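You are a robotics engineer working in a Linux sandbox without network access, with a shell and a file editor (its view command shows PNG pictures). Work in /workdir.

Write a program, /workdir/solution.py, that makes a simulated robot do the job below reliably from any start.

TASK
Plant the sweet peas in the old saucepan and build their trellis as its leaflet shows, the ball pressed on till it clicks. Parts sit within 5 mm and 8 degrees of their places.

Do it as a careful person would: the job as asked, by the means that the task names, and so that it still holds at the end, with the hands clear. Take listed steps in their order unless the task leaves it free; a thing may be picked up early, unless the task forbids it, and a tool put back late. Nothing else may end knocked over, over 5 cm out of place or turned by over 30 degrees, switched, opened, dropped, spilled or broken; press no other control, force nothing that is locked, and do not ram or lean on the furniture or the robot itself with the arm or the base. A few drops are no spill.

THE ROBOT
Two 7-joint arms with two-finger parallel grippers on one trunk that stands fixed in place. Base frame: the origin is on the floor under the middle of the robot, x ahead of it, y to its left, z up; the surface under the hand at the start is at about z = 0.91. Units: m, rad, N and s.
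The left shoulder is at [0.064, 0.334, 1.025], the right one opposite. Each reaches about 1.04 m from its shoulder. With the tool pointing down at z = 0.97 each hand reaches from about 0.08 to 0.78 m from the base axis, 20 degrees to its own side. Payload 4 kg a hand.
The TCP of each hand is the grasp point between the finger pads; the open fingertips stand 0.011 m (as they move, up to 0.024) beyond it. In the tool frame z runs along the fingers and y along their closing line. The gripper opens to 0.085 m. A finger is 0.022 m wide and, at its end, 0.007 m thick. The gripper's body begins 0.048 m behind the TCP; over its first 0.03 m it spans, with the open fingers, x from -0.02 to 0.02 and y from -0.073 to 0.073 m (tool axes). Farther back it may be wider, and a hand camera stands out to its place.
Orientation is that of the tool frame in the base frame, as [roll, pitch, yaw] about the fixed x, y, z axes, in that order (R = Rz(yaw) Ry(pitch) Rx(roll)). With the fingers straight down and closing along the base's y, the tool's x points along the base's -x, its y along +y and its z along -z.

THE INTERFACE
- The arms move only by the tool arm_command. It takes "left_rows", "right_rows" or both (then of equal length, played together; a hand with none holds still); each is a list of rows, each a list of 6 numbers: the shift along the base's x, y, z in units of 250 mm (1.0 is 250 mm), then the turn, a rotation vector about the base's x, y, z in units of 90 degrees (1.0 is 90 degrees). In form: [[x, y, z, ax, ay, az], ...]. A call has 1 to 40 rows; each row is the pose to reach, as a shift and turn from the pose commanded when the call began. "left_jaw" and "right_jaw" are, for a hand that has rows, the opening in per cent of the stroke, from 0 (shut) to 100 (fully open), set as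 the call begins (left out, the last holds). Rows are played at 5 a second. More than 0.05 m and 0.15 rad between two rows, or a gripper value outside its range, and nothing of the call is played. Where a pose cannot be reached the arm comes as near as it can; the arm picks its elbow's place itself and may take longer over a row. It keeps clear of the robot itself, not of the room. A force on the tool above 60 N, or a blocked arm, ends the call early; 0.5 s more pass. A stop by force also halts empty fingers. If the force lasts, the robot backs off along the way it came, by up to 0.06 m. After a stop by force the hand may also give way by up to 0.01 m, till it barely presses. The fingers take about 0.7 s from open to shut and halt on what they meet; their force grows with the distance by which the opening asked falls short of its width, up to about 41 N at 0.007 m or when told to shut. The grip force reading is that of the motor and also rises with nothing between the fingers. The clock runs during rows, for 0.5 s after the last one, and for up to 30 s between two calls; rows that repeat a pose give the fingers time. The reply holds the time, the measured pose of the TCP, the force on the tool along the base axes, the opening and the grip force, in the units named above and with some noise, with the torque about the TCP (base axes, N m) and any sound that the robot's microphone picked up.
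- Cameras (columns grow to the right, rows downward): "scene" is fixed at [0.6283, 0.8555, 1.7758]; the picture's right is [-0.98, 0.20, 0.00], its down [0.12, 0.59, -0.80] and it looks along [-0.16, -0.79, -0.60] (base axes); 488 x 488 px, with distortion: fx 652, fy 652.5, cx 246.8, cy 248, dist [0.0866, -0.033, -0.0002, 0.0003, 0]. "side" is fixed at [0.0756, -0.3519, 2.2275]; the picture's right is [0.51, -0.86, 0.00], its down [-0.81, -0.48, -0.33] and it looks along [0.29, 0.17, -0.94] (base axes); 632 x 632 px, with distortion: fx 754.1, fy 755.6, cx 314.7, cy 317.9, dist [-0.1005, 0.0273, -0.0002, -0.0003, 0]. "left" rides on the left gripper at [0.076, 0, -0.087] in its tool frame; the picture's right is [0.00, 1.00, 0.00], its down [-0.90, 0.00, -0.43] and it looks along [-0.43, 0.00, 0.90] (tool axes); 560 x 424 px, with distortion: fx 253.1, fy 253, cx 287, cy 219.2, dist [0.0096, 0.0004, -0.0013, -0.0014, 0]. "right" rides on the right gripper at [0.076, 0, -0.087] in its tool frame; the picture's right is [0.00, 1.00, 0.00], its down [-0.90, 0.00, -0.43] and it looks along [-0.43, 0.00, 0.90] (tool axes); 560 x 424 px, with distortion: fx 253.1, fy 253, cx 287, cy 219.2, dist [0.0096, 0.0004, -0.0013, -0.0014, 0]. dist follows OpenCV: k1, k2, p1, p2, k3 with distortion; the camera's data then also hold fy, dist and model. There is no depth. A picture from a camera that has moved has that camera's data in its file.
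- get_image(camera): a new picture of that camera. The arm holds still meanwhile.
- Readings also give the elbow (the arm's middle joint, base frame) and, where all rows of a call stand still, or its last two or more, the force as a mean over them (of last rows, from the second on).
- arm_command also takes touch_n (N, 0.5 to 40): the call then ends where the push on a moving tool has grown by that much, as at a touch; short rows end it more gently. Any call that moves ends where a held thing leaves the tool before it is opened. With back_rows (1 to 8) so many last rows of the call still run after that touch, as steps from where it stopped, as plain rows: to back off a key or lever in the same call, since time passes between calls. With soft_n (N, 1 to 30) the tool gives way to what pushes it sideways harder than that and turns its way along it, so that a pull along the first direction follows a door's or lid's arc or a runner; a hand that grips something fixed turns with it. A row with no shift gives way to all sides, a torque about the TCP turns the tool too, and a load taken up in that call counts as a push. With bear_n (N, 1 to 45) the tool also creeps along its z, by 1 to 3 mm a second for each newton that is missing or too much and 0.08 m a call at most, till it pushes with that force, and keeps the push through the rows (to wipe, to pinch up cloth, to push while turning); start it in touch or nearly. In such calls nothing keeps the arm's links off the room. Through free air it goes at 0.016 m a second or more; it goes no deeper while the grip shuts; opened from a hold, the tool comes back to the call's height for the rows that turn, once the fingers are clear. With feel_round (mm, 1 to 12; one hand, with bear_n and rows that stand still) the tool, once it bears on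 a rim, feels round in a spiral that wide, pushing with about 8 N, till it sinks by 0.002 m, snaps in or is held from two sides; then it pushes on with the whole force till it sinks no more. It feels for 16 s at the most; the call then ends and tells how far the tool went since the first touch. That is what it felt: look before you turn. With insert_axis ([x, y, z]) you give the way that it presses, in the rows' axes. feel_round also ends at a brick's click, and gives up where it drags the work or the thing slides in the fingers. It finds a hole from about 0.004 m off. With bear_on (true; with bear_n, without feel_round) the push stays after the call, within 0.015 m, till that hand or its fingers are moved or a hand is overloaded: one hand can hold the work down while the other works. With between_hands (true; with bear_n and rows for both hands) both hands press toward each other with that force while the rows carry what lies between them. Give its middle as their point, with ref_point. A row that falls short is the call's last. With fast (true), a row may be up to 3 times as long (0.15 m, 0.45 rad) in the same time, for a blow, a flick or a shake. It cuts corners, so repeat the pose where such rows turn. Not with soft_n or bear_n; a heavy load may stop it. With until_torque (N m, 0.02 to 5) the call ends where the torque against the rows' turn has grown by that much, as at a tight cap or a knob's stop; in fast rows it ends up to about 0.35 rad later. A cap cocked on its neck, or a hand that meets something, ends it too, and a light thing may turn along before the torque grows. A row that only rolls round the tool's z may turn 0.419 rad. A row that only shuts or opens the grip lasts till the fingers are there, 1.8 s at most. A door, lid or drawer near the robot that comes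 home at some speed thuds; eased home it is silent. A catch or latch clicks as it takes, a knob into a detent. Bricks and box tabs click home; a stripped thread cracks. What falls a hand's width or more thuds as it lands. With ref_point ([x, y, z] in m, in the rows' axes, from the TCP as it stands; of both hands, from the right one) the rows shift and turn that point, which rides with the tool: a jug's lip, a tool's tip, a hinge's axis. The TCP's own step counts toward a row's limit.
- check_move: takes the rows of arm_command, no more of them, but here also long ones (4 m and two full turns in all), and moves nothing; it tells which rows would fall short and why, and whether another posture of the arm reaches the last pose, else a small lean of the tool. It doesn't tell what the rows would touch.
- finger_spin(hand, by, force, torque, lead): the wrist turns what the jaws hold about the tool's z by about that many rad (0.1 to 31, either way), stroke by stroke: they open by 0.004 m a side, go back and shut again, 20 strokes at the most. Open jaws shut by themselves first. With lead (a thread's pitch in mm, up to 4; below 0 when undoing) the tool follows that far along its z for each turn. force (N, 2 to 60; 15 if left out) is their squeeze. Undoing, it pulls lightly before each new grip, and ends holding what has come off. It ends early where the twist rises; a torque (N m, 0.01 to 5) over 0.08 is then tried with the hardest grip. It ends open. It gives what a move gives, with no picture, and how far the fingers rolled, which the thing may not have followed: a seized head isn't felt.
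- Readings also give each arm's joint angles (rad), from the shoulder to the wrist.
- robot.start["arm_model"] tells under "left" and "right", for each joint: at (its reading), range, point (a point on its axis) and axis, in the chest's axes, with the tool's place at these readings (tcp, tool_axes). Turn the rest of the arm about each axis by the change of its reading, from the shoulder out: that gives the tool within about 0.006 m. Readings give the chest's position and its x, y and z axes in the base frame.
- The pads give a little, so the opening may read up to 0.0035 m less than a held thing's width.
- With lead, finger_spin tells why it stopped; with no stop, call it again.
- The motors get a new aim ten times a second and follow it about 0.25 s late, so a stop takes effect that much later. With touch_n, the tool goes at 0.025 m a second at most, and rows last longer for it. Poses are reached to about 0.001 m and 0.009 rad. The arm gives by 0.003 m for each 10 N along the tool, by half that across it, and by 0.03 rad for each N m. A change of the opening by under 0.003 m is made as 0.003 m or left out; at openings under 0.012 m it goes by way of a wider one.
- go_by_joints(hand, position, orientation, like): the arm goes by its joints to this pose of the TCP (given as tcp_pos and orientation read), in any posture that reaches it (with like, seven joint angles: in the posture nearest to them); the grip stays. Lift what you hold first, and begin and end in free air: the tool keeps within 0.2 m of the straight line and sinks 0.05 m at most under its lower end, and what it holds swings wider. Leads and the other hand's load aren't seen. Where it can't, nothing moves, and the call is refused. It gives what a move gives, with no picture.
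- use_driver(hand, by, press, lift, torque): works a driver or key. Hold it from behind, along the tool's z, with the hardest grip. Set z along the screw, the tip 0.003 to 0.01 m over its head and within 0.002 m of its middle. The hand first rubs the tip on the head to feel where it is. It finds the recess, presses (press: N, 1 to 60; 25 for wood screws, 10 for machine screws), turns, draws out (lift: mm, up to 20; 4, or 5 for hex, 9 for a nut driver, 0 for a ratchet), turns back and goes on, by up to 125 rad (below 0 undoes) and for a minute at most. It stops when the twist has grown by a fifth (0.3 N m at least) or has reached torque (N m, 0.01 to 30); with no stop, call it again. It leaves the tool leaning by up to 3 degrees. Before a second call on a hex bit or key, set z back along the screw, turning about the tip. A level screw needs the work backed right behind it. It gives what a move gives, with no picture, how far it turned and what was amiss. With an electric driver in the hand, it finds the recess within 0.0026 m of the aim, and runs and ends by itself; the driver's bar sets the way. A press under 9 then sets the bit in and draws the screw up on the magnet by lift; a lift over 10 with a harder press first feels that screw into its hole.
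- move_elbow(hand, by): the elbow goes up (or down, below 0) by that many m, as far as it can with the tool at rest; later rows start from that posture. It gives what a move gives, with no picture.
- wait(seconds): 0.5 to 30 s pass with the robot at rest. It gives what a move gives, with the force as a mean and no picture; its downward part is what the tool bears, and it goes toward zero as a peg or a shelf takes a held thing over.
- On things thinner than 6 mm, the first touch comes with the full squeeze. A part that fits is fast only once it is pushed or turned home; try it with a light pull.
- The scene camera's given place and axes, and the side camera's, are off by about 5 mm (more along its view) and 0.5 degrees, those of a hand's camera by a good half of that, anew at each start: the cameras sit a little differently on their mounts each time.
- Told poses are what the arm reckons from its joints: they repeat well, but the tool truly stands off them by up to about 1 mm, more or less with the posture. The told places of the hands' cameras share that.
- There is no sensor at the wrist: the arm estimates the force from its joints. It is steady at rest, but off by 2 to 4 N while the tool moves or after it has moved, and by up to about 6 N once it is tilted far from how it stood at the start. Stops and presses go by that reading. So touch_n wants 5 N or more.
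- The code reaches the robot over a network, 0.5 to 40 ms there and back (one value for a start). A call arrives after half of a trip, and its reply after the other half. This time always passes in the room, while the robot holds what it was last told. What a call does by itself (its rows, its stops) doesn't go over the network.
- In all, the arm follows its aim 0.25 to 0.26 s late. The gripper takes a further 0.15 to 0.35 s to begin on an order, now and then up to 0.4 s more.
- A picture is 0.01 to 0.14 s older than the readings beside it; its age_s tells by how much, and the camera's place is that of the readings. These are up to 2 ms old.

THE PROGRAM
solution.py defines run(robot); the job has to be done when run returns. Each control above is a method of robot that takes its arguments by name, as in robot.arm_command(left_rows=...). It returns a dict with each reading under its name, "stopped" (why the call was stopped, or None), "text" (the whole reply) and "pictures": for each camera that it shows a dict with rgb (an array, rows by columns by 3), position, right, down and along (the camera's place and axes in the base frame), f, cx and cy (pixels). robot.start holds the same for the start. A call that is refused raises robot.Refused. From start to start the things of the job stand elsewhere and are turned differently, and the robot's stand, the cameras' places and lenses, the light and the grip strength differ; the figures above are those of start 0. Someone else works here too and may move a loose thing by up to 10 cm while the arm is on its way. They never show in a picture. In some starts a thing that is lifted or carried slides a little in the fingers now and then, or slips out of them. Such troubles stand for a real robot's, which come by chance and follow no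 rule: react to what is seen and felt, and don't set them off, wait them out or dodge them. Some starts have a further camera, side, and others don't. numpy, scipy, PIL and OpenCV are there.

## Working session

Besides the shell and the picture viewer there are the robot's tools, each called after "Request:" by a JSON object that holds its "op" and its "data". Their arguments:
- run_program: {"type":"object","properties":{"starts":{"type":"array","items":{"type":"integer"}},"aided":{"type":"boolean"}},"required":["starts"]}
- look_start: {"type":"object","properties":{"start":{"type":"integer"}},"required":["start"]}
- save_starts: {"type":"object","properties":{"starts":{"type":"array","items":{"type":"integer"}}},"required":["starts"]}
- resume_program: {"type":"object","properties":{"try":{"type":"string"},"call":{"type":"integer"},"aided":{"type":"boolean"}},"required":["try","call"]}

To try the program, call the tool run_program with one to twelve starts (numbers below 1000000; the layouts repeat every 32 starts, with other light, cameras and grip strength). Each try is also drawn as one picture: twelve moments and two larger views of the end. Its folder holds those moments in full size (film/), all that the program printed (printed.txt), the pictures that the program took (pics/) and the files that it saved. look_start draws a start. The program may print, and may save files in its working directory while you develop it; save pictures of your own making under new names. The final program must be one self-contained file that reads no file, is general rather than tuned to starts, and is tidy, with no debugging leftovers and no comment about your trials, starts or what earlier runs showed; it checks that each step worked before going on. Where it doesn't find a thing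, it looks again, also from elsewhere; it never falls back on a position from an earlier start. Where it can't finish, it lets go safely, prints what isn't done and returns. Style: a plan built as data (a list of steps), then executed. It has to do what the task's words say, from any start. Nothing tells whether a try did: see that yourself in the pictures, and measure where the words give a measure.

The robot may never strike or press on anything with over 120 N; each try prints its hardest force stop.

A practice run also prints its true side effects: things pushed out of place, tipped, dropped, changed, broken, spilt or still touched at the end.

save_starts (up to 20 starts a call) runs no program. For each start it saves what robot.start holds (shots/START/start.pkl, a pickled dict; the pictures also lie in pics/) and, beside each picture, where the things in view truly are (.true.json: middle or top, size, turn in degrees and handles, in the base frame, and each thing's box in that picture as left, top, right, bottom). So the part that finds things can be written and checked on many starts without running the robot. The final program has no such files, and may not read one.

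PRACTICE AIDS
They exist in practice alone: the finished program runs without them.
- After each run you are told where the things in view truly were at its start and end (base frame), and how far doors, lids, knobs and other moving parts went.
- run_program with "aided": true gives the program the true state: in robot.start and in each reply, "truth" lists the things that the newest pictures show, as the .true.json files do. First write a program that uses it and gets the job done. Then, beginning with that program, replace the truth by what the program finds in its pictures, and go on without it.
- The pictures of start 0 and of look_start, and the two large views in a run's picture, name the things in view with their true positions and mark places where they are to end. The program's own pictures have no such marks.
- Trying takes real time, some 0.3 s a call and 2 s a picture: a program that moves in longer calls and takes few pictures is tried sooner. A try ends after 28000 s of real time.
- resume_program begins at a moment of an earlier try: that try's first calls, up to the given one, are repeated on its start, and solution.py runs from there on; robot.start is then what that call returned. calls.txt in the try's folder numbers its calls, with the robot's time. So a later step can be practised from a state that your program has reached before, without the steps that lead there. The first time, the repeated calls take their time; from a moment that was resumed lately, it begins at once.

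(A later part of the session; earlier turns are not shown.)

```bash
cd /workdir; cat src/d_arm.py src/e_room.py src/f_mover.py
```

```text
# ---------------------------------------------------------------- the robot's body

def fingertip(width):
    """How far the fingertips stand beyond the TCP at this opening."""
    return np.sqrt(0.0571 ** 2 - (width / 2 - 0.0049) ** 2) - 0.0325


def hand_spheres(width):
    """The gripper as spheres in the tool frame: x, y, z, radius, and the room that each should keep."""
    tip, half = fingertip(width), width / 2
    knuckle = (0.057 + 0.005 * min(width / 0.03, 1), -0.062 - 0.3 * width)
    bars = [((0, 0, -0.137), (0, 0, -0.26), 0.041), ((0, 0, -0.103), (0, 0, -0.117), 0.024),
            ((0, -0.024, -0.084), (0, 0.024, -0.084), 0.021), ((0, -0.008, -0.066), (0, 0.008, -0.066), 0.02),
            ((0.04, 0, -0.12), (0.081, 0, -0.099), 0.008)]
    bars += [(polar(0.026, a, -0.112), polar(0.026, a + 45, -0.112), 0.014) for a in range(0, 360, 45)]
    for side in (-1, 1):
        bars += [((x, side * (half + 0.0035), tip - 0.0035), (x, side * (half + 0.0035), tip - 0.034), 0.0036)
                 for x in (-0.0075, 0, 0.0075)]
        for x in (-0.006, 0.006):
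            elbow = (x, side * (half + 0.024), tip - 0.051)
            bars += [((x, side * (half + 0.008), tip - 0.012), (x, side * (half + 0.008), tip - 0.045), 0.0062),
                     ((x, side * (half + 0.012), tip - 0.048), elbow, 0.008),
                     (elbow, (x, side * knuckle[0], knuckle[1]), 0.0085),
                     ((2.1 * x, side * (half + 0.008), tip - 0.046), (2.1 * x, side * 0.013, -0.075), 0.007)]
        bars += [((0.081, side * 0.006, -0.099), (0.081, side * 0.006, -0.099), 0.018),
                 ((-0.045, side * 0.007, -0.094), (-0.045, side * 0.007, -0.11), 0.015),
                 ((0.064, side * 0.032, -0.154), (0.064, 0, -0.154), 0.019)]
    spheres = []
    for a, b, radius in bars:
        count = 1 + int(np.ceil(np.linalg.norm(np.subtract(a, b)) / (1.2 * radius)))
        spheres += [(*p, radius, 0.4 * radius - 0.0014 if radius < 0.015 else 0.005)
                    for p in np.linspace(a, b, count)]
    return np.array(spheres)


class Arm:
    """Kinematics of one arm, for many postures at a time."""
    # spheres between two joints: the joints, the share of the way, the radius and the room to keep
    LINKS = [(1, 3, k / 8, 0.056, 0.003 * k) for k in range(2, 8)] + [(3, 5, 0, 0.072, 0.025)] \
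        + [(3, 5, k / 7, 0.052, 0.025 - 0.0025 * k) for k in range(1, 7)] + [(3, 5, 1, 0.062, 0.007)]

    def __init__(self, start, hand):
        model = start["arm_model"][hand]
        chest = pose(start["chest position"], np.array(start["chest axes"]).T)
        self.zero = np.array(model["at"])
        self.low, self.high = np.array(model["range"]).T
        self.points = place(chest, model["point"])
        self.axes = unit(np.array(model["axis"]) @ chest[:3, :3].T)
        self.tool = chest @ pose(model["tcp"], Rotation.from_matrix(np.array(model["tool_axes"]).T).as_matrix())
        (tool,), (joints,), (axes,) = self.forward(np.zeros((1, 7)))
        self.signs = np.sign(axes.sum(1))
        self.upright = tool[:3, :3]
        self.shoulder = np.r_[joints[0, :2], joints[1, 2]]
        self.lengths = np.diff([joints[1, 2], joints[3, 2], joints[5, 2], tool[2, 3]])

    def forward(self, q):
        """Tool poses, joint places and joint axes."""
        frames = np.tile(np.eye(4), (len(q), 1, 1))
        joints, axes = np.empty((len(q), 7, 3)), np.empty((len(q), 7, 3))
        for i in range(7):
            rotation = frames[:, :3, :3]
            joints[:, i] = rotation @ self.points[i] + frames[:, :3, 3]
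            axes[:, i] = rotation @ self.axes[i]
            frames[:, :3, :3] = rotation @ turns(self.axes[i], q[:, i] - self.zero[i])
            frames[:, :3, 3] = joints[:, i] - frames[:, :3, :3] @ self.points[i]
        return frames @ self.tool, joints, axes

    def follow(self, q, goal, rounds=3):
        """The nearest postures that put the tool at a pose close by, and which of them get there."""
        for k in range(rounds + 1):
            tools, joints, axes = self.forward(q)
            d = goal[:3, :3] @ tools[:, :3, :3].transpose(0, 2, 1)
            miss = np.c_[goal[:3, 3] - tools[:, :3, 3], (d - d.transpose(0, 2, 1))[:, [2, 0, 1], [1, 2, 0]] / 2]
            if k == rounds:
                return q, np.abs(miss).max(1) < 0.002
            jacobian = np.concatenate([np.cross(axes, tools[:, None, :3, 3] - joints), axes], 2)
            square = jacobian.transpose(0, 2, 1) @ jacobian + 1e-5 * np.eye(6)
            q = q + (jacobian @ np.linalg.solve(square, miss[..., None]))[..., 0]

    def postures(self, goal):
        """Postures with the elbow up that reach a pose."""
        upper, fore, hand = self.lengths
        reach = goal[:3, 3] - hand * goal[:3, 2] - self.shoulder
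        distance = np.linalg.norm(reach)
        if not 0.24 < distance < upper + fore - 0.004:
            return np.zeros((0, 7))
        along = reach / distance
        up = unit(Z - along * along[2])
        part = (distance ** 2 + upper ** 2 - fore ** 2) / (2 * distance)
        swivel = turns(along, np.radians(np.arange(-72, 73, 9))) @ up
        elbow = part * along + np.sqrt(upper ** 2 - part ** 2) * swivel
        found = []
        for s2, s6 in product((1, -1), repeat=2):
            q1, q2 = np.arctan2(s2 * elbow[:, 1], s2 * elbow[:, 0]), s2 * np.arccos(elbow[:, 2] / upper)
            frames = turns(Z, q1) @ turns(Y, q2)
            forearm = np.einsum("nji,nj->ni", frames, unit(reach - elbow))
            q3, q4 = np.arctan2(forearm[:, 1], forearm[:, 0]), np.arccos(forearm[:, 2])
            m = (frames @ turns(Z, q3) @ turns(Y, q4)).transpose(0, 2, 1) @ goal[:3, :3] @ self.upright.T
            found.append(np.c_[q1, q2, q3, q4, np.arctan2(s6 * m[:, 1, 2], s6 * m[:, 0, 2]),
                               s6 * np.arccos(np.clip(m[:, 2, 2], -1, 1)),
                               np.arctan2(s6 * m[:, 2, 1], -s6 * m[:, 2, 0])] * self.signs)
        q, reached = self.follow(np.vstack(found), goal, 4)
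        return q[reached & (self.slack(q) > 0.05)]

    def slack(self, q):
        """How far (rad) the postures are from a joint's end, or from a stretched elbow."""
        return np.minimum(np.minimum(q - self.low, self.high - q).min(-1), q[..., 3] - 0.3)

    def link_spheres(self, joints):
        """Upper arm and forearm as spheres, like hand_spheres but in the base frame."""
        a, b, share, radius, room = (np.array(column) for column in zip(*self.LINKS))
        centres = joints[:, a] + share[:, None] * (joints[:, b] - joints[:, a])
        return np.dstack([centres, np.broadcast_to(np.c_[radius, room], (len(joints), len(a), 2))])

    def spheres(self, q, at_tool):
        tools, joints, _ = self.forward(q)
        return np.concatenate([self.link_spheres(joints), carry(tools, at_tool)], 1)


def carry(tools, spheres):
    """Spheres of the tool frame at each of these tool poses."""
    result = np.tile(spheres, (len(tools), 1, 1))
    result[..., :3] = spheres[:, :3] @ tools[:, :3, :3].transpose(0, 2, 1) + tools[:, None, :3, 3]
    return result



# ---------------------------------------------------------------- the room

FAR = 0.04                 # gaps wider than this count as this
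MAST = [(0, 0, z, 0.05, 0.02) for z in np.arange(0.8, 1.9, 0.06)]


class Room:
    """What the arms have to keep off: the table, the wall, the leaflet's stand and the things."""

    def __init__(self):
        self.things = []
        self.floor = TABLE + CANE_LENGTH + 0.02
        self.wall, self.back = -0.5, 0.62

    def measure(self, views):
        """Find where the dark table ends at the wall on the right and at the leaflet ahead."""
        def border(points):
            bright = seen = 0
            for view in views:
                uv = view.project(points)[0]
                free = sample(view.free, uv)
                bright, seen = bright + free * sample(view.colour("white"), uv), seen + free
            profile = np.array([np.median(b[s > 0.5] / s[s > 0.5]) if s.max() > 0.5 else np.nan
                                for b, s in zip(bright, seen)])
            windows = np.lib.stride_tricks.sliding_window_view(profile, 32)
            rise = np.nan_to_num(np.median(windows[:, 16:], 1) - windows[:, :16].mean(1))
            if rise.max() < 0.3:
                raise Trouble("the table's edges are not in sight")
            return points[np.argmax(rise > 0.9 * rise.max()) + 16, 0]

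        ys, xs = np.meshgrid(np.arange(-0.35, -0.8, -0.002), np.arange(0.32, 0.6, 0.01), indexing="ij")
        self.wall = border(np.dstack([xs, ys, np.full(xs.shape, TABLE)]))[1]
        xs, ys = np.meshgrid(np.arange(0.5, 0.85, 0.002), np.arange(-0.25, 0.03, 0.01), indexing="ij")
        self.back = border(np.dstack([xs, ys, np.full(xs.shape, TABLE)]))[0] - 0.004

    def gaps(self, spheres, ignore=()):
        """The room to spare for each sphere of each set."""
        centres, need = spheres[..., :3], spheres[..., 3] + spheres[..., 4]
        x, y, z = np.moveaxis(centres, -1, 0)
        leaflet = np.maximum((self.back + 0.55 * (z - TABLE) - x) * 0.87, self.wall + 0.22 - y)
        table = np.maximum(z - self.floor, 0.19 - x)
        gaps = np.minimum(np.minimum.reduce([table, leaflet, y - self.wall, self.back + 0.2 - x]) - need, FAR)
        low, high = (centres - need[..., None]).min((0, 1)), (centres + need[..., None]).max((0, 1))
        for thing in self.things:
            if thing in ignore or thing.frame is None:
                continue
            corners = place(thing.frame, block(thing.shape.low, thing.shape.high))
            first, last = corners.min(0) - FAR, corners.max(0) + FAR
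            if (first < high).all() and (last > low).all():
                near = (z < last[2] + need) & (y > first[1] - need) & (y < last[1] + need) \
                    & (x > first[0] - need) & (x < last[0] + need)
                if near.any():
                    distance = thing.shape.tree.query(place(inverse(thing.frame), centres[near]),
                                                      distance_upper_bound=FAR + need[near].max())[0]
                    gaps[near] = np.minimum(gaps[near], distance - need[near])
        return gaps

    def gap(self, spheres, ignore=()):
        return self.gaps(spheres, ignore).min(-1)

    def in_sight(self, eye, points, spheres, ignore=()):
        """Which points nothing hides from an eye: neither a thing nor these spheres."""
        length = np.linalg.norm(eye - points, axis=1)
        along = np.minimum(np.arange(0.016, 0.3, 0.005), length[:, None])
        rays = points[:, None] + along[..., None] * unit(eye - points)[:, None]
        clear = self.gap(np.dstack([rays, np.full((*along.shape, 2), (0.003, 0))]), ignore) > 0
        offsets = spheres[:, :3] - points[:, None]
        nearest = np.clip(np.einsum("nmk,nk->nm", offsets, unit(eye - points)), 0, length[:, None])
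        passing = np.linalg.norm(offsets - nearest[..., None] * unit(eye - points)[:, None], axis=2)
        return clear & (passing > spheres[:, 3] + 0.002).all(1)


def apart(spheres, others):
    """The least room to spare between each set of spheres and some other spheres."""
    others = np.asarray(others)
    distance = cdist(spheres[..., :3].reshape(-1, 3), others[:, :3]) - others[:, 3] - others[:, 4]
    return (distance.min(1).reshape(spheres.shape[:-1]) - spheres[..., 3] - spheres[..., 4]).min(-1)


# ---------------------------------------------------------------- moving

STROKE = 0.085
CAMERA = np.array([0.076, 0, -0.087])
LEVERS = np.array([0.7, 0.8, 0.55, 0.6, 0.3, 0.33, 0.12])    # how far each joint swings the hand, per rad
MARGIN = 0.01                                                # kept to spare on free paths
HAND_BULK = np.array([(0, 0, z, 0.046, 0.008) for z in (-0.12, -0.17, -0.22, -0.27)]
                     + [(0, y, z, r, 0.008) for z, r in ((-0.065, 0.04), (-0.012, 0.034)) for y in (-0.036, 0.036)]
                     + [(0.072, 0, -0.1, 0.034, 0.008), (0.055, 0, -0.155, 0.052, 0.008)])
NO_LOAD = np.zeros((0, 5))


def other(hand):
    return HANDS[hand == "left"]


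def travel(a, b):
    return np.linalg.norm((a - b) * (LEVERS + 0.2), axis=-1)


def load_spheres(shape, in_tool):
    points = place(in_tool, shape.sparse)
    return np.c_[points, np.full((len(points), 2), (0.004, 0))]


def along(tools, spacing):
    """Tool poses on the straight ways between these, no farther apart than the spacing."""
    result = [tools[0]]
    for a, b in zip(tools, tools[1:]):
        count = int(np.linalg.norm(difference(a, b) * (1, 1, 1, 0.2, 0.2, 0.2)) / spacing) + 1
        result += [between(a, b, (k + 1) / count) for k in range(count)]
    return np.array(result)


class Mover:
    """The robot's readings, cameras and moves."""

    def __init__(self, robot, room):
        self.robot, self.room, self.readings = robot, room, robot.start
        self.arms = {hand: Arm(robot.start, hand) for hand in HANDS}
        self.mounts = {hand: np.eye(4) for hand in HANDS}
        self.loads = {hand: NO_LOAD for hand in HANDS}
        self.random = np.random.default_rng(0)

    def tool(self, hand):
        rotation = Rotation.from_euler("xyz", self.readings[hand + "_orientation"]).as_matrix()
        return pose(self.readings[hand + "_tcp_pos"], rotation)

    def posture(self, hand):
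        return np.array(self.readings[hand + "_joint angles"])

    def width(self, hand):
        return float(np.clip(self.readings[hand + "_width"], 0, STROKE))

    def body(self, hand):
        return self.arms[hand].spheres(self.posture(hand)[None], hand_spheres(self.width(hand)))[0]

    def bulk(self, hand, postures=None):
        """The arm as a few large spheres, now or in each of these postures."""
        postures = self.posture(hand)[None] if postures is None else postures
        return self.arms[hand].spheres(postures, np.vstack([HAND_BULK, self.loads[hand][::6] + (0, 0, 0, 0.01, 0)]))

    def view(self, hand):
        picture = self.robot.get_image(camera=hand)["pictures"][hand]
        return View(picture, hand, self.mounts[hand], np.vstack([self.body(h) for h in HANDS]))

    def call(self, control, **arguments):
        try:
            self.readings = getattr(self.robot, control)(**arguments)
        except self.robot.Refused as refusal:
            raise Trouble(f"the robot refused a move: {refusal}") from refusal
        return self.readings["stopped"]

    def jaw(self, hand, width):
        opening = float(np.clip(100 * width / STROKE, 0, 100))
        return self.call("arm_command", **{hand + "_rows": [[0.0] * 6], hand + "_jaw": opening})

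    def line(self, hand, goal, speed=0.1, **options):
        """Move straight; returns why the move was stopped, if it was."""
        step = difference(self.tool(hand), goal)
        count = int(min(max(np.linalg.norm(step[:3]) / (0.2 * speed), np.linalg.norm(step[3:]) / 0.1), 39)) + 1
        rows = np.outer(np.arange(1, count + 1) / count, step / np.repeat([0.25, np.pi / 2], 3))
        return self.call("arm_command", **{hand + "_rows": rows.tolist()}, **options)

    def routes(self, hand, tools, margin=0.0):
        """Arm postures along straight moves through these tool poses: (postures, room to spare)."""
        arm = self.arms[hand]
        tools = along(tools, 0.04)
        route = arm.postures(tools[0])[:, None]
        for tool in tools[1:]:
            if len(route):
                q, reached = arm.follow(route[:, -1], tool)
                route = np.concatenate([route, q[:, None]], 1)[reached & (arm.slack(q) > 0.05)]
        if not len(route):
            return route, np.zeros(0)
        links = arm.link_spheres(arm.forward(route.reshape(-1, 7))[1])
        spare = np.minimum(self.room.gap(links), apart(links, MAST)).reshape(route.shape[:2]).min(1)
        keep = spare > margin
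        return route[keep], np.minimum(spare, 0.15 * arm.slack(route).min(1))[keep]

    def path(self, hand, goal):
        """Postures from here to a goal, with free and straight ways between them in joint space."""
        arm, start = self.arms[hand], self.posture(hand)
        at_tool = np.vstack([hand_spheres(self.width(hand)), self.loads[hand]])
        others = np.vstack([self.bulk(other(hand))[0], MAST])

        def spare(postures):
            spheres = arm.spheres(postures, at_tool)
            lowest = (spheres[..., 2] - spheres[..., 3])[:, len(arm.LINKS):].min(1)
            return np.c_[self.room.gap(spheres), apart(self.bulk(hand, postures), others), lowest - TABLE - 0.1]

        ends = np.array([start, goal])
        at_ends = spare(ends) - (0.002, 0.002, 0.01)

        def allowed(postures):
            """Near an end that is itself tight, less room is asked for."""
            gained = 0.08 * np.abs(postures[:, None] - ends) @ LEVERS
            return (spare(postures) > np.minimum((at_ends + gained[..., None]).min(1), MARGIN)).all()

        def free(a, b):
            postures = np.linspace(a, b, int(np.abs(b - a) @ LEVERS / 0.025) + 2)
            return all(allowed(postures[k::4]) for k in (2, 0, 1, 3) if k < len(postures))

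        if free(start, goal):
            return [start, goal]
        trees = [[[start]], [[goal]]]
        for attempt in range(500):
            spread = 0.25 + attempt / 300
            aim = start + self.random.random() * (goal - start) + self.random.normal(0, spread, 7) * (1 - LEVERS / 2)
            aim = np.clip(aim, arm.low + 0.06, arm.high - 0.06)
            grown = []
            for tree in trees:
                branch = min(tree, key=lambda b: travel(b[-1], aim))
                for share in (1, 0.4, 0.15):
                    step = branch[-1] + share * (aim - branch[-1])
                    if allowed(step[None]) and free(branch[-1], step):
                        tree.append(branch + [step])
                        grown += [tree[-1]] * (share == 1)
                        break
            if len(grown) == 2:
                return self.shorten(grown[0] + grown[1][-2::-1], free)
        return None

    @staticmethod
    def shorten(path, free):
        short = [0]
        while short[-1] < len(path) - 1:
            short.append(next(k for k in range(len(path) - 1, short[-1], -1)
                              if k == short[-1] + 1 or free(path[short[-1]], path[k])))
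        path = [path[k] for k in short]
        for _, k in product(range(2), range(1, len(path) - 1)):
            for share in (0.5, 0.25):
                nearer = path[k] + share * ((path[k - 1] + path[k + 1]) / 2 - path[k])
                if free(path[k - 1], nearer) and free(nearer, path[k + 1]):
                    path[k] = nearer
                    break
        return path

    def swing(self, hand, start, goal):
        """Go by the joints, in pieces that keep the tool near a straight line."""
        tools = self.arms[hand].forward(np.linspace(start, goal, 17))[0]
        points = tools[:, :3, 3]
        if np.linalg.norm(points - np.linspace(points[0], points[-1], 17), axis=1).max() > 0.12 \
                or points[:, 2].min() < points[[0, -1], 2].min() - 0.03 or np.abs(goal - start).max() > 2.6:
            self.swing(hand, start, (start + goal) / 2)
            self.swing(hand, (start + goal) / 2, goal)
        elif np.abs(goal - start).max() > 0.003:
            orientation = Rotation.from_matrix(tools[-1, :3, :3]).as_euler("xyz")
            stopped = self.call("go_by_joints", hand=hand, position=points[-1].tolist(),
                                orientation=orientation.tolist(), like=goal.tolist())
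            if stopped:
                raise Trouble(f"the {hand} arm was stopped: {stopped}")

    def go(self, hand, route, may_ask=True):
        """Go to the first posture of a route; the other arm makes way for all of it."""
        sweep = np.vstack(self.bulk(hand, route))
        if apart(self.bulk(other(hand)), sweep) < MARGIN and may_ask:
            self.make_way(other(hand), sweep)
        path = self.path(hand, route[0])
        if path is None and may_ask:
            self.make_way(other(hand), np.vstack(self.bulk(hand, np.linspace(self.posture(hand), route[0], 6))))
            path = self.path(hand, route[0])
        if path is None:
            raise Trouble(f"no free way for the {hand} arm")
        for start, goal in zip(path, path[1:]):
            self.swing(hand, start, goal)

    def take_up(self, hand, options, sweep=NO_LOAD, may_ask=False):
        """Go to one of these (cost, tool pose), the cheapest with the way there counted in."""
        at_tool = np.vstack([hand_spheres(self.width(hand)), self.loads[hand]])
        others = np.vstack([MAST, sweep] + ([] if may_ask else [self.bulk(other(hand))[0]]))
        found, count = [], 0
        for cost, tool in options:
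            if apart(carry(tool[None], HAND_BULK), others) > MARGIN \
                    and self.room.gap(carry(tool[None], at_tool)) > 1.5 * MARGIN:
                routes, spare = self.routes(hand, [tool], MARGIN)
                if len(routes):
                    clear = apart(self.bulk(hand, routes[:, 0]), others)
                    costs = cost + travel(routes[:, 0], self.posture(hand)) - 20 * np.minimum(spare, clear)
                    if clear.max() > 1.5 * MARGIN:
                        best = np.where(clear > 1.5 * MARGIN, costs, np.inf).argmin()
                        found.append((costs[best], routes[best]))
                        count += 1
            if count == 40:
                break
        for _, route in sorted(found, key=lambda option: option[0])[:3]:
            try:
                return self.go(hand, route, may_ask)
            except Trouble:
                if self.readings["stopped"]:
                    raise
        raise Trouble(f"no free place for the {hand} hand")

    def make_way(self, hand, sweep):
        side = 1 if hand == "left" else -1
        here = self.tool(hand)
        tools = [shifted(pointing(azimuth, tilt, above), (x, side * y, z)) for x, y, z, azimuth, tilt, above
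                 in product((0.24, 0.33), (0.2, 0.3, 0.4), (1.12, 1.24, 1.36, 1.48), (-40, 0, 40), (15, 60), (0, 1))]
        tools += [shifted(here, (-x, side * y, z)) for x, y, z in product((0, 0.06, 0.12), repeat=3)]
        options = [(np.linalg.norm(difference(here, tool) * (2, 2, 2, 0.5, 0.5, 0.5)), tool) for tool in tools]
        self.take_up(hand, sorted(options, key=lambda option: option[0]), sweep + (0, 0, 0, 0.03, 0))

    def watch(self, hand, points, distance, dislike, sweep=NO_LOAD, ignore=(), may_ask=False):
        """A picture of these points from a direction that is little disliked and that nothing blocks."""
        points = np.reshape(points, (-1, 3))
        middle = (points.min(0) + points.max(0)) / 2
        blocking = self.bulk(other(hand))[0, :0 if may_ask else None] if sweep is NO_LOAD else self.body(other(hand))
        here = self.tool(hand)
        options = []
        for azimuth, elevation, farther in product(range(0, 360, 15), (10, 25, 40, 55, 70), (1, 1.3)):
            toward = polar(np.cos(np.radians(elevation)), azimuth, np.sin(np.radians(elevation)))
            eye = middle + farther * distance * toward
            if np.linalg.norm(eye - self.arms[hand].shoulder) > 0.9 or dislike(azimuth, elevation) > 10:
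                continue
            hidden = 1 - self.room.in_sight(eye, points, np.vstack([blocking, MAST]), ignore).mean()
            for roll in range(0, 360, 90):
                tool = pointing(azimuth + 180, 90 - elevation, False) @ turn(Z, roll) @ turn(Y, 10)
                tool = shifted(tool, eye - place(tool, CAMERA))
                cost = dislike(azimuth, elevation) + 8 * hidden + 3 * (farther - 1)
                options.append((cost + 0.3 * np.linalg.norm(difference(here, tool)[3:]), tool))
        self.take_up(hand, sorted(options, key=lambda option: option[0]), sweep, may_ask)
        return self.view(hand)
```

```bash
cd /workdir; cat src/g_plan.py src/h_eyes.py
```

```text
# ---------------------------------------------------------------- the plan

@dataclass
class Grip:
    """A way to hold a part: the tool's pose in the part's frame, the opening, and how little it is liked."""
    tool: np.ndarray
    width: float
    cost: float


def pinch(point, width, depth, cost, azimuth, tilt, camera_above):
    """The grip whose fingertips reach that deep beyond a point of the part."""
    tool = pose(point) @ pointing(azimuth, tilt, camera_above) @ pose((0, 0, depth - fingertip(width)))
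    return Grip(tool, width, cost)


def sleeve_grips(width):
    return [pinch(polar(CIRCLE, 0, 0.0125), width, 0.003, abs(tilt - 50) / 15 + 0.5 * (not above), way, tilt, above)
            for way, tilt, above in product((90, -90), (40, 50, 60), (True, False))]


def standing(height=0.0):
    return pose((0, 0, TABLE + height))


def lying(height, middle, tilt=90):
    return standing(height) @ turn(Y, tilt) @ pose((0, 0, -middle))


@dataclass(eq=False)
class Thing:
    name: str
    shape: Shape
    period: int            # degrees after which it is the same again; 0 if it is round
    rests: list            # how it is laid out, then how else it can come to rest
    grips: list = ()
    looks: Shape = None    # what the cameras look for, if not its shape
    frame: np.ndarray = None
    placed: bool = False

    def __post_init__(self):
        self.looks = self.looks or self.shape

    def alike(self, spacing=20):
        """The turns about its axis that leave it the same."""
        return [turn(Z, a) for a in range(0, 360, self.period or spacing)]


@dataclass
class Step:
    """Put one of the parts at its seat in the pan's frame; it meets its mates at the height of entry above that."""
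    parts: list
    mates: list
    seat: np.ndarray
    entry: float
    drop: float = 0.0      # the fingers let go that far above the seat
    press: float = 0.0     # N with which it is pressed home


def make_plan():
    """The things on the table, and the leaflet's steps."""
    seedling_grips = [pinch((0, 0, 0.05), 0.038, 0.012, 0, 0, 0, False)] \
        + [pinch((0, 0, 0.052), 0.038, 0.007, tilt / 15, 0, tilt, above) for tilt, above in product((25, 50), (0, 1))]
    label_grips = [pinch((0, 0, 0.083), 0.016, 0.005, abs(tilt - 38) / 20 + abs(askew) / 6 + above + way / 60,
                         way + askew, tilt, above) for way, askew, tilt, above
                   in product((0, 180), (0, -6, -12, -17, -22, 12), range(26, 63, 6), (0, 1))]
    cane_grips = [pinch((0, 0, 0.183), 0.008, 0.011, abs(tilt - 55) / 20 + 0.5 * above, 0, tilt, above)
                  for tilt, above in product((45, 60, 75), (0, 1))]
    dome_grips = [pinch(dome_leg(0, 55), 0.007, 0.01, abs(tilt - 45) / 20, 180, tilt, above)
                  for tilt, above in product((30, 45, 60), (0, 1))]
    ball_grips = [pinch((0, 0, BALL_NECK), 0.03, 0.008, abs(tilt - 60) / 30, 0, tilt, above)
                  for tilt, above in product((45, 60, 75, 90), (0, 1))]

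    pan = Thing("saucepan", PAN, 360, [standing()], looks=ALL_MARKS)
    rack = Thing("rack", RACK, 180, [standing()])
    seedlings = [Thing(f"seedling {n}", SEEDLING, 0, [standing(), lying(0.0165, 0.036, 88)], seedling_grips)
                 for n in (1, 2, 3)]
    label = Thing("label", LABEL, 360, [standing(0.005), lying(0.0022, 0.047)], label_grips)
    canes = [Thing(f"cane {n}", CANE, 0, [standing(0.005), lying(0.011, LOW_BEAD)], cane_grips) for n in (1, 2, 3)]
    blue = Thing("blue hoop", BLUE_HOOP, 120, [standing()], sleeve_grips(0.0244))
    white = Thing("white hoop", WHITE_HOOP, 120, [standing()], sleeve_grips(0.019))
    top = Thing("dome", DOME, 120, [standing()], dome_grips)
    ball = Thing("ball", BALL, 0, [lying(BALL_RADIUS, BALL_NECK), standing()], ball_grips)

    feet = SOIL - FERRULE_DEPTH
    dome_seat = feet + CANE_LENGTH - SOCKET_DEPTH
    steps = [Step(seedlings, [pan], pose(hole - HOLE_DEPTH * Z), HOLE_DEPTH, drop=0.002) for hole in HOLES]
    steps += [Step([label], [pan], pose(SLOT - SLOT_DEPTH * Z), SLOT_DEPTH)]
    steps += [Step(canes, [pan], pose(ferrule - FERRULE_DEPTH * Z), FERRULE_DEPTH) for ferrule in FERRULES]
    steps += [Step([blue], canes, pose((feet + LOW_BEAD) * Z), CANE_LENGTH - LOW_BEAD),
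              Step([white], canes, pose((feet + HIGH_BEAD) * Z), CANE_LENGTH - HIGH_BEAD),
              Step([top], canes, pose(dome_seat * Z), SOCKET_DEPTH),
              Step([ball], [top], pose((dome_seat + PEG_FOOT) * Z), PEG_TOP - PEG_FOOT, press=25)]
    return [pan, rack, *canes, label, blue, white, top, ball, *seedlings], steps


# ---------------------------------------------------------------- finding things

TOP = ((0.2, 0.75), (-0.68, 0.3))        # the part of the table that is searched
# hand, the middle of what it looks at, and the camera's azimuth and elevation as seen from there
SURVEY = [("left", (0.45, 0.0), 170, 70), ("right", (0.45, -0.38), 170, 70),
          ("left", (0.58, -0.15), 90, 70), ("right", (0.58, -0.38), 110, 70),
          ("left", (0.36, -0.2), 90, 55), ("right", (0.4, -0.45), 130, 70),
          ("left", (0.55, -0.35), 70, 55), ("left", (0.5, 0.1), 120, 70)]
CALIBRATION = {"left": [(180, 70), (120, 40), (75, 55), (200, 40)], "right": [(180, 70), (200, 40), (255, 55), (150, 45)]}


def near_to(azimuth, elevation):
    """A dislike of camera directions that grows with their distance from this one."""
    return lambda a, e: (abs((a - azimuth + 180) % 360 - 180) * np.cos(np.radians(elevation)) + abs(e - elevation)) / 10


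def around(frame, reach):
    return [(max(low, middle - reach), min(high, middle + reach)) for middle, (low, high) in zip(frame[:2, 3], TOP)]


class Eyes:
    """Keeps the places of the things up to date."""

    def __init__(self, mover, room):
        self.mover, self.room = mover, room

    def heed(self, views, *but):
        for view in views:
            view.heed([thing for thing in self.room.things
                       if thing.frame is not None and (thing not in but or thing.shape is PAN)])

    @staticmethod
    def resting(thing, frame):
        """A guess for a thing that rests on something level."""
        leaning = {CANE: 0.02, LABEL: 0.02, BALL: 0.15}.get(thing.shape, 0.002)
        return Guess(thing.looks, frame, (0.01, 0.01, 0.0004, leaning, leaning, 0.3))

    def find(self, thing, views, area, fallen=False):
        """Search an area for a thing; tells whether it was found."""
        self.heed(views, thing)
        twins = [t.frame for t in self.room.things if t.shape is thing.shape and t is not thing and t.frame is not None]
        guesses = []
        for rest in thing.rests[:None if fallen else 1]:
            upright = rest[2, 2] > 0.9
            yaws = range(-60, 60, 5) if upright and thing.period in (120, 360) else \
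                [0] if upright and not thing.period else range(0, 180 if upright else 360, 10)
            for score, frame in search(thing.looks, [rest], yaws, views, area):
                guess = self.resting(thing, frame)
                if score > 0.25:
                    fit([guess], views)
                    if guess.quality > 0.5 and all(np.linalg.norm((guess.frame - t)[:3, 3]) > 0.02 for t in twins):
                        guesses.append((score * guess.quality, guess.frame))
        if guesses:
            thing.frame = max(guesses, key=lambda guess: guess[0])[1]
            if thing.shape in (BLUE_HOOP, WHITE_HOOP):
                self.find_sleeves(thing, views)
        return bool(guesses)

    def find_sleeves(self, hoop, views):
        guesses = [self.resting(hoop, hoop.frame @ turn(Z, a)) for a in range(0, 120, 8)]
        for guess in guesses:
            fit([guess], views, reaches=(4, 2.5))
        hoop.frame = max(guesses, key=lambda guess: sum(guess.match) / (sum(guess.count) + 1)).frame

    def find_racked(self, thing, views):
        """Find a cane or the label in the rack; tells whether it is there."""
        rack = self.room.things[1]
        if rack.frame is None or thing.shape not in (CANE, LABEL):
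            return False
        self.heed(views, thing)
        taken = [t.frame[:3, 3] for t in self.room.things if t.shape in (CANE, LABEL) and t is not thing and t.frame is not None]
        facing = rack.frame @ turn(Z, 180 * (rack.frame[0, 0] < 0))
        guesses = [self.resting(thing, facing @ pose((0, y, 0.005))) for y in (0.075, 0.025, -0.025, -0.075)]
        guesses = [g for g in guesses if all(np.linalg.norm(g.frame[:3, 3] - point) > 0.02 for point in taken)]
        for guess in guesses:
            fit([guess], views)
        best = max(guesses, key=lambda guess: guess.quality, default=None)
        if best and best.quality > 0.5:
            thing.frame = best.frame
        return thing.frame is not None

    def confirm(self, thing, views):
        """Refine a thing's place if it is still about where it was."""
        self.heed(views, thing)
        guess = self.resting(thing, thing.frame)
        fit([guess], views)
        if guess.quality > 0.6:
            thing.frame = guess.frame
        return guess.quality > 0.6

    def look_round(self, things, views=(), least=0, fallen=False):
        """Look from one place after another till all these things are found."""
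        views = list(views)
        for count, (hand, target, azimuth, elevation) in enumerate(SURVEY, 1):
            try:
                views.append(self.mover.watch(hand, (*target, TABLE + 0.05), 0.4, near_to(azimuth, elevation),
                                              ignore=self.room.things, may_ask=True))
            except Trouble as trouble:
                print(f"One look is left out: {trouble}.")
            if count >= least:
                if all([thing.frame is not None or self.find_racked(thing, views)
                        or (fallen or thing.shape is not LABEL) and self.find(thing, views, TOP, fallen) for thing in things]):
                    return views
        raise Trouble("not found: " + ", ".join(thing.name for thing in things if thing.frame is None))

    def survey(self):
        """Find everything from above, then learn from close looks at the pan how the cameras sit."""
        mover, room = self.mover, self.room
        views = [mover.view(hand) for hand in HANDS]
        room.measure(views)
        for hand in HANDS:
            tool = mover.tool(hand)
            mover.line(hand, shifted(tool @ turn(Y, -20), max(room.floor + 0.05 - tool[2, 3], 0) * Z))
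        views = self.look_round(room.things, views, least=2)
        room.floor = TABLE
        pan = room.things[0]
        for hand, directions in CALIBRATION.items():
            views += [mover.watch(hand, place(pan.frame, FERRULES), 0.24, near_to(*direction), may_ask=True)
                      for direction in directions]
        sharp = [thing for thing in room.things if thing.shape in (PAN, BLUE_HOOP, WHITE_HOOP, DOME)]
        self.heed(views, *sharp)
        mover.mounts = fit([self.resting(thing, thing.frame) for thing in sharp], views, calibrate=True)
        for view in views:
            view.frame = view.told @ mover.mounts[view.hand]
        for thing in room.things:
            self.confirm(thing, views)
```

```bash
cd /workdir; cat src/i_job.py src/z_dev.py
```

```text
# ---------------------------------------------------------------- the job

OPEN = 0.016              # how much wider than a part the fingers open
BACK = pose((0, 0, -0.05))


class Gardener:
    """Carries out the steps."""

    def __init__(self, robot):
        self.room = Room()
        self.room.things, self.steps = make_plan()
        self.pan = self.room.things[0]
        self.mover = Mover(robot, self.room)
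        self.eyes = Eyes(self.mover, self.room)

    def entry(self, step):
        """Where the part has to be as it meets its mates."""
        nominal = self.pan.frame @ shifted(step.seat, step.entry * Z)
        if len(step.mates) == 3:
            tips = np.array([place(cane.frame, CANE_LENGTH * Z) for cane in step.mates])
            spokes = place(inverse(nominal), tips) - place(inverse(nominal), tips.mean(0))
            yaw = np.mean([(heading(spoke) + 60) % 120 - 60 for spoke in spokes])
            return pose(tips.mean(0), nominal[:3, :3]) @ turn(Z, yaw)
        if step.mates[0] is not self.pan:
            return step.mates[0].frame @ pose(PEG_TOP * Z)
        return nominal

    def hand_gap(self, tools, at_tool, ignore=()):
        return self.room.gap(carry(along(tools, 0.012), at_tool), ignore).min()

    def ways_to_take(self, part, grip):
        """(cost, tool poses) of taking a part with this grip: before it, at it, and lifted."""
        lift = 0.045 * Z
        opened, shut = hand_spheres(grip.width + OPEN), hand_spheres(grip.width)
        for same in part.alike():
            hold = part.frame @ same @ grip.tool
            if hold[2, 2] > 0.05 or self.room.gap(carry(hold[None], opened)) < 0:
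                continue
            for before in (hold @ BACK, shifted(hold, 0.07 * Z)):
                tools = [before, hold, shifted(hold, lift)]
                spare = min(self.hand_gap(tools[:1], opened) - 0.002, self.hand_gap(tools[:2], opened),
                            self.hand_gap(tools[1:], shut, [part]))
                if spare > 0:
                    yield 150 * max(0.006 - spare, 0), tools
                    break

    def ways_to_put(self, step, part, in_tool, width):
        """(cost, tool poses) of putting a part that is held so: high, at its entry, seated, and let go."""
        opened, shut = hand_spheres(width + OPEN / 2), hand_spheres(width)
        for same in part.alike():
            entry = self.entry(step) @ same @ inverse(in_tool)
            seated = shifted(entry, (step.drop - step.entry) * Z)
            high = shifted(entry, (0.06 if step.mates[0] is self.pan else 0.035) * Z)
            if self.room.gap(carry(seated[None], opened), [part]) < 0:
                continue
            spare = min(self.hand_gap([high], shut, [part]) - 0.002, self.hand_gap([high, seated], shut, [part]))
            frame, part.frame = part.frame, seated @ in_tool
            for away in (seated @ BACK, shifted(seated, 0.07 * Z)):
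                leaving = min(self.hand_gap([away], opened) - 0.002, self.hand_gap([seated, away], opened))
                if leaving > 0:
                    break
            part.frame = frame
            if min(spare, leaving) > 0:
                yield 150 * max(0.006 - min(spare, leaving), 0), [high, entry, seated, away]

    def with_routes(self, hand, ways):
        """(cost, tool poses, postures) for each posture in which an arm can go these ways."""
        return [(cost + 40 * max(0.03 - room, 0), tools, route) for cost, tools in ways
                for route, room in zip(*self.mover.routes(hand, tools))]

    def choose(self, step, parts):
        """The best part, hand, grip and way of taking it, such that it can also be put in place."""
        best = (np.inf,)
        for part in parts:
            for grip in sorted(part.grips, key=lambda grip: grip.cost):
                if grip.cost + 0.8 > best[0]:
                    break
                takes = list(self.ways_to_take(part, grip))
                puts = list(self.ways_to_put(step, part, inverse(grip.tool), grip.width)) if takes else []
                for hand in HANDS if puts else ():
                    first = self.with_routes(hand, takes)
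                    second = self.with_routes(hand, puts) if first else []
                    if second:
                        ends = np.array([route[0] for _, _, route in second])
                        for cost, tools, route in first:
                            total = grip.cost + cost + 0.25 * travel(route[0], self.mover.posture(hand)) \
                                + np.min([option[0] for option in second] + 0.5 * travel(ends, route[-1]))
                            best = min(best, (total, part, hand, grip, tools, route), key=lambda option: option[0])
            if len(best) > 1:
                return best[1:]
        raise Trouble(f"no grip fits the {parts[0].name}")

    def take(self, step):
        """Pick up a part for this step; returns it and the hand."""
        mover = self.mover
        parts = sorted((part for part in step.parts if not part.placed),
                       key=lambda part: np.linalg.norm((part.frame - self.pan.frame)[:2, 3]))
        for _ in range(4):
            part, hand, grip, tools, route = self.choose(step, parts)
            mover.jaw(hand, grip.width + OPEN)
            mover.go(hand, route)
            expected, views = part.frame, [mover.view(hand)]
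            if not (self.eyes.confirm(part, views) or self.eyes.find(part, views, around(part.frame, 0.13))):
                part.frame = None
                self.eyes.look_round([part], views, fallen=True)
            change = difference(expected, part.frame)
            if np.linalg.norm(change[:3]) < 0.006 and np.linalg.norm(change[3:]) < 0.2:
                break
        else:
            raise Trouble(f"the {part.name} does not stay where it is seen")
        before, hold, lifted = (part.frame @ inverse(expected) @ tool for tool in tools)
        mover.line(hand, before)
        if mover.line(hand, hold, touch_n=8):
            mover.line(hand, before)
            raise Trouble(f"the fingers met something on their way to the {part.name}")
        mover.jaw(hand, grip.width - 0.008)
        if not -0.004 < mover.width(hand) - grip.width < 0.004:
            mover.jaw(hand, grip.width + OPEN)
            mover.line(hand, before)
            raise Trouble(f"the fingers did not close on the {part.name}")
        self.in_tool = inverse(hold) @ part.frame
        self.width = mover.width(hand)
        mover.loads[hand] = load_spheres(part.shape, self.in_tool)
        self.held_from, part.frame = part.frame, None
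        mover.line(hand, lifted, speed=0.04)
        return part, hand

    def way_to_put(self, step, part, hand):
        part.frame = self.held_from
        ways = list(self.ways_to_put(step, part, self.in_tool, self.width))
        part.frame = None
        options = self.with_routes(hand, ways)
        if not options:
            raise Trouble(f"the {part.name} cannot be put in place as it is held")
        return min(options, key=lambda option: option[0] + 0.5 * travel(option[2][0], self.mover.posture(hand)))[1:]

    def observe(self, step, part, hand, route):
        """Bring the other hand's camera to where it sees the part meet its mates, across the first camera's view."""
        entry = self.entry(step)
        points = place(entry, [polar(CIRCLE, a) for a in CANE_ANGLES] if len(step.mates) == 3 else [(0, 0, 0)])
        own = heading(place(self.mover.tool(hand), CAMERA) - entry[:3, 3])
        wanted = 40 if step.mates[0] is self.pan else 20

        def dislike(azimuth, elevation):
            return abs(elevation - wanted) / 20 + 3 * np.cos(np.radians(azimuth - own)) ** 2

        self.mover.jaw(other(hand), STROKE)
        return self.mover.watch(other(hand), np.vstack([points, points + 0.015 * Z]), 0.24, dislike,
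                                np.vstack(self.mover.bulk(hand, route)))

    def measure(self, step, part, hand, views):
        """Fit the held part and its mates together."""
        tool = self.mover.tool(hand)
        held = Guess(part.looks, tool @ self.in_tool, (0.004, 0.001, 0.004, 0.02, 0.08, 0.04), tool)
        mates = [Guess(mate.looks, mate.frame, (0.002, 0.002, 0.0005, *[0.002 if mate is self.pan else 0.015] * 2, 0.02))
                 for mate in step.mates]
        self.eyes.heed(views, *step.mates)
        fit([held] + mates, views)
        self.in_tool = inverse(tool) @ held.frame
        for mate, guess in zip(step.mates, mates):
            mate.frame = guess.frame
        return held, mates

    def aim(self, step, part, hand):
        """The tool's pose that brings the held part to its entry with the least turn."""
        entry, now = self.entry(step), self.mover.tool(hand) @ self.in_tool
        same = max(part.alike(1), key=lambda same: np.trace(now[:3, :3].T @ (entry @ same)[:3, :3]))
        return entry @ same @ inverse(self.in_tool)

    def put(self, step, part, hand):
        mover = self.mover
        (high, entry, seated, away), route = self.way_to_put(step, part, hand)
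        mover.go(hand, route)
        self.measure(step, part, hand, [self.observe(step, part, hand, route), mover.view(hand)])
        for _ in range(3):
            mover.line(hand, shifted(self.aim(step, part, hand), 0.01 * Z), speed=0.05)
            self.measure(step, part, hand, [mover.view(h) for h in HANDS])
            if np.linalg.norm((self.aim(step, part, hand) - mover.tool(hand))[:2, 3]) < 0.0015:
                break
        goal = self.aim(step, part, hand)
        mover.line(hand, shifted(goal, 0.004 * Z), speed=0.02)
        stopped = mover.line(hand, shifted(goal, -0.006 * Z), speed=0.006, touch_n=6)
        if not stopped:
            stopped = mover.line(hand, shifted(goal, (step.drop - step.entry - (0.02 if not step.drop else 0)) * Z), speed=0.02, touch_n=6)
        print("depth", (goal - mover.tool(hand))[2, 3], stopped)
        if step.press:
            mover.line(hand, shifted(mover.tool(hand), -0.015 * Z), speed=0.005, touch_n=step.press)
            print("depth", (goal - mover.tool(hand))[2, 3], stopped)
        mover.line(hand, shifted(mover.tool(hand), 0.001 * Z), speed=0.005)
        mover.view(other(hand))
        part.frame = shifted(mover.tool(hand) @ self.in_tool, -step.drop * Z)
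        mover.jaw(hand, self.width + OPEN / 2)
        mover.loads[hand] = NO_LOAD
        mover.line(hand, shifted(mover.tool(hand), (away - seated)[:3, 3]), speed=0.05)
        part.placed = True
        if part.shape is SEEDLING:
            self.pan.looks = SMALL_MARKS
        self.check(step, part, hand)

    def check(self, step, part, hand):
        views = [self.mover.view(h) for h in HANDS]
        self.eyes.heed(views, part)
        guess = Guess(part.looks, part.frame, (0.003, 0.003, 0.004, 0.04, 0.04, 0.05))
        fit([guess], views)
        part.frame = guess.frame
        print("check", part.name, guess.quality, difference(self.pan.frame @ step.seat, part.frame))

    def work(self):
        self.eyes.survey()
        for step in self.steps:
            self.put(step, *self.take(step))


def run(robot):
    Gardener(robot).work()


# ================================================================ DEV ONLY
import pickle, base64, traceback, time
np.set_printoptions(precision=4, suppress=True, linewidth=170)
DEV = {"n": 0, "truth": {}, "G": None, "k": 0}
RESUME = None
_print = print
def print(*a, **k):
    with open("log.txt", "a") as f: _print(*a, **k, file=f)
    if not str(a[0]).startswith((" ", "==", "choose", "wall", "depth", "check")): _print(*a, **k)
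def mm(v): return "[" + " ".join(f"{1000*a:.1f}" for a in v[:3]) + ("|" + " ".join(f"{np.degrees(a):.1f}" for a in v[3:]) if len(v) > 3 else "") + "]"
class Spy:
    def __init__(s, r): s.r = r; s.start = r.start; s.Refused = r.Refused; s.last = r.start
    def __getattr__(s, name):
        def f(**k):
            try: out = getattr(s.r, name)(**k)
            except s.r.Refused as e:
                print("  REFUSED", name, e); raise
            DEV["n"] += 1
            if name == "get_image":
                if out.get("truth"):
                    tr = out["truth"]; DEV["truth"] = tr["things"] if isinstance(tr, dict) else tr
                return out
            h = k.get("hand") or ("left" if "left_rows" in k else "right")
            extra = " ".join(f"{a.split('_')[-1 if a.endswith('jaw') else 0]}={b:.0f}" for a, b in k.items() if a.endswith("jaw") or a in ("touch_n", "bear_n", "feel_round", "soft_n"))
            note = ""
            if name == "go_by_joints":
                e = np.abs(np.array(out[h + "_joint angles"]) - k["like"]).max(); note = f"qerr {e:.2f}" if e > 0.06 else ""
            low = out["text"].lower()
            snd = [l for l in out["text"].splitlines() if any(w in l.lower() for w in ("sound", "click", "thud", "felt", "heard"))]
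            if extra or out["stopped"] or note or snd or np.abs(out[h + "_wrist_force"]).max() > 8:
                print(f"  #{DEV['n']} t{out['t']:.0f} {h[0]} {name[:3]} {extra} p{np.array(out[h+'_tcp_pos'])} F{np.round(out[h+'_wrist_force'],1)} w{out[h+'_width']:.4f} g{out[h+'_grip_force']:.0f}", (out["stopped"] or "").split(";")[0].replace("the force on the tool changed by as much as was asked", "TOUCH"), note, *snd)
            return out
        return f
def draw(view, items, sc=3):
    im = (255 * (np.clip(view.image, 0, 255) / 255) ** 0.6).astype(np.uint8)[:, :, ::-1].copy(); im[view.free < 0.5] //= 2
    im = cv2.resize(im, None, fx=sc, fy=sc, interpolation=cv2.INTER_CUBIC); allp = []
    for shape, frame in items:
        pts, nr, col = outline(shape, frame, view, view.frame)
        if not len(pts): continue
        uv = view.project(place(frame, pts))[0]; f, c = edges(view, uv, nr, col, 2.5 * shape.rough // 0.5 * 0.5); allp.append(uv)
        for p, ff, cc in zip(uv, f, c):
            cv2.circle(im, tuple(np.round(((p + 0.5) * sc - 0.5) * 16).astype(int)), 10, (0, 255, 0) if cc > 0.5 and abs(ff) < 1.2 * shape.rough else (0, 0, 255), -1, cv2.LINE_AA, 4)
    if allp:
        a = np.vstack(allp); lo = np.maximum((a.min(0) - 30) * sc, 0).astype(int); hi = ((a.max(0) + 30) * sc).astype(int); im = im[lo[1]:hi[1], lo[0]:hi[0]]
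    if view.frame[2, 1] > 0: im = cv2.rotate(im, cv2.ROTATE_180)
    return im
SHAPES = {k: v for k, v in list(globals().items()) if isinstance(v, Shape)}
def shape_name(s): return next((k for k, v in SHAPES.items() if v is s), "?")
_fit = fit
def fit(guesses, views, *a, **k):
    before = [(shape_name(g.shape), g.frame, g.doubt, g.pivot) for g in guesses]
    out = _fit(guesses, views, *a, **k)
    who = traceback.extract_stack()[-2].name
    if not who.startswith("find") and not (who == "confirm" and len(views) > 3):
        tag = f"{DEV['n']:03d}_{who}_{DEV['k']}"; DEV["k"] += 1
        if len(views) < 5: print(f"  fit {tag}:", "; ".join(f"{n} {mm(difference(f, g.frame))} " + ",".join(f"{m:.0f}/{c}" for m, c in zip(g.match, g.count)) for (n, f, _, _), g in zip(before, guesses)))
        pickle.dump({"before": before, "after": [g.frame for g in guesses], "views": [(v.number, v.hand, v.frame, np.packbits(v.free > 0.5)) for v in views],
                     "things": [(t.name, shape_name(t.shape), t.frame) for t in DEV["G"].room.things]}, open(f"fit_{tag}.pkl", "wb"))
    return out
_view = Mover.view
def view(s, hand):
    v = _view(s, hand); DEV["pic"] = DEV.get("pic", 0) + 1; v.number = DEV["pic"]; return v
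Mover.view = view
KEY = {"saucepan": "saucepan", "rack": "rack", "cane": "beaded", "label": "label", "blue": "blue", "white": "white", "dome": "dome", "ball": "ball", "seedling": "seedling"}
def versus(t):
    c = [x for x in DEV["truth"] if KEY[t.name.split()[0]] in x["name"]]
    if not c or t.frame is None: return f"{t.name}: -"
    pts = place(t.frame, t.shape.cloud); mid = place(t.frame, t.shape.middle)
    x = min(c, key=lambda x: np.linalg.norm(np.array(x["centre"]) - mid))
    return f"{t.name}: err{mm(np.r_[mid[:2] - x['centre'][:2], pts[:, 2].min() - x['foot_top_z'][0]])} true z{x['foot_top_z']} tilt {x['tilt']} yaw {x['yaw']} (mine {heading(t.frame[:3, 0]) - 90:.1f})"
def state(G):
    return {"things": [(t.frame, t.placed, shape_name(t.looks)) for t in G.room.things], "mounts": G.mover.mounts, "room": (G.room.floor, G.room.wall, G.room.back), "n": DEV["n"]}
def wrap(cls, name, after):
    old = getattr(cls, name)
    def new(s, *a, **k):
        out = old(s, *a, **k); after(s, a, out); return out
    setattr(cls, name, new)
def saved(G, label):
    pickle.dump(state(G), open(f"state_{DEV['n']}.pkl", "wb")); print(f"== {label} done at call {DEV['n']} t {G.mover.readings['t']:.0f} cpu {time.process_time():.0f}")
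def after_survey(s, a, out):
    print("wall", s.room.wall, "back", s.room.back, "mounts", {h: mm(difference(np.eye(4), m)) for h, m in s.mover.mounts.items()})
    if DEV["truth"]:
        for t in s.room.things: print("  ", versus(t))
    saved(DEV["G"], "survey")
wrap(Eyes, "survey", after_survey)
def after_choose(s, a, out):
    tz = out[2].tool[:3, :3]; print(f"choose {out[0].name} {out[1]} tilt {angle(tz[:, 2], -Z):.0f} az {heading(tz[:, 2]):.0f} above {int(tz[2, 0] > 0)} at {out[0].frame[:3, 3]}")
wrap(Gardener, "choose", after_choose)
def after_put(s, a, out):
    if DEV["truth"]: print("  ", versus(a[1]))
    saved(s, a[1].name)
wrap(Gardener, "put", after_put)
_init = Gardener.__init__
def init(s, robot):
    _init(s, robot); DEV["G"] = s
    if RESUME:
        st = pickle.loads(base64.b64decode(RESUME)); DEV["n"] = st["n"]; s.mover.mounts = st["mounts"]; s.room.floor, s.room.wall, s.room.back = st["room"]
        for t, (f, p, l) in zip(s.room.things, st["things"]): t.frame, t.placed, t.looks = f, p, SHAPES[l]
        s.steps = s.steps[sum(t.placed for t in s.room.things):]; s.eyes.survey = lambda: None
        if "left_tcp_pos" not in robot.start or "arm_model" not in robot.start: print("resume keys", list(robot.start))
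Gardener.__init__ = init
_run = run
def run(robot):
    try: _run(Spy(robot))
    except Exception: print(traceback.format_exc())
```

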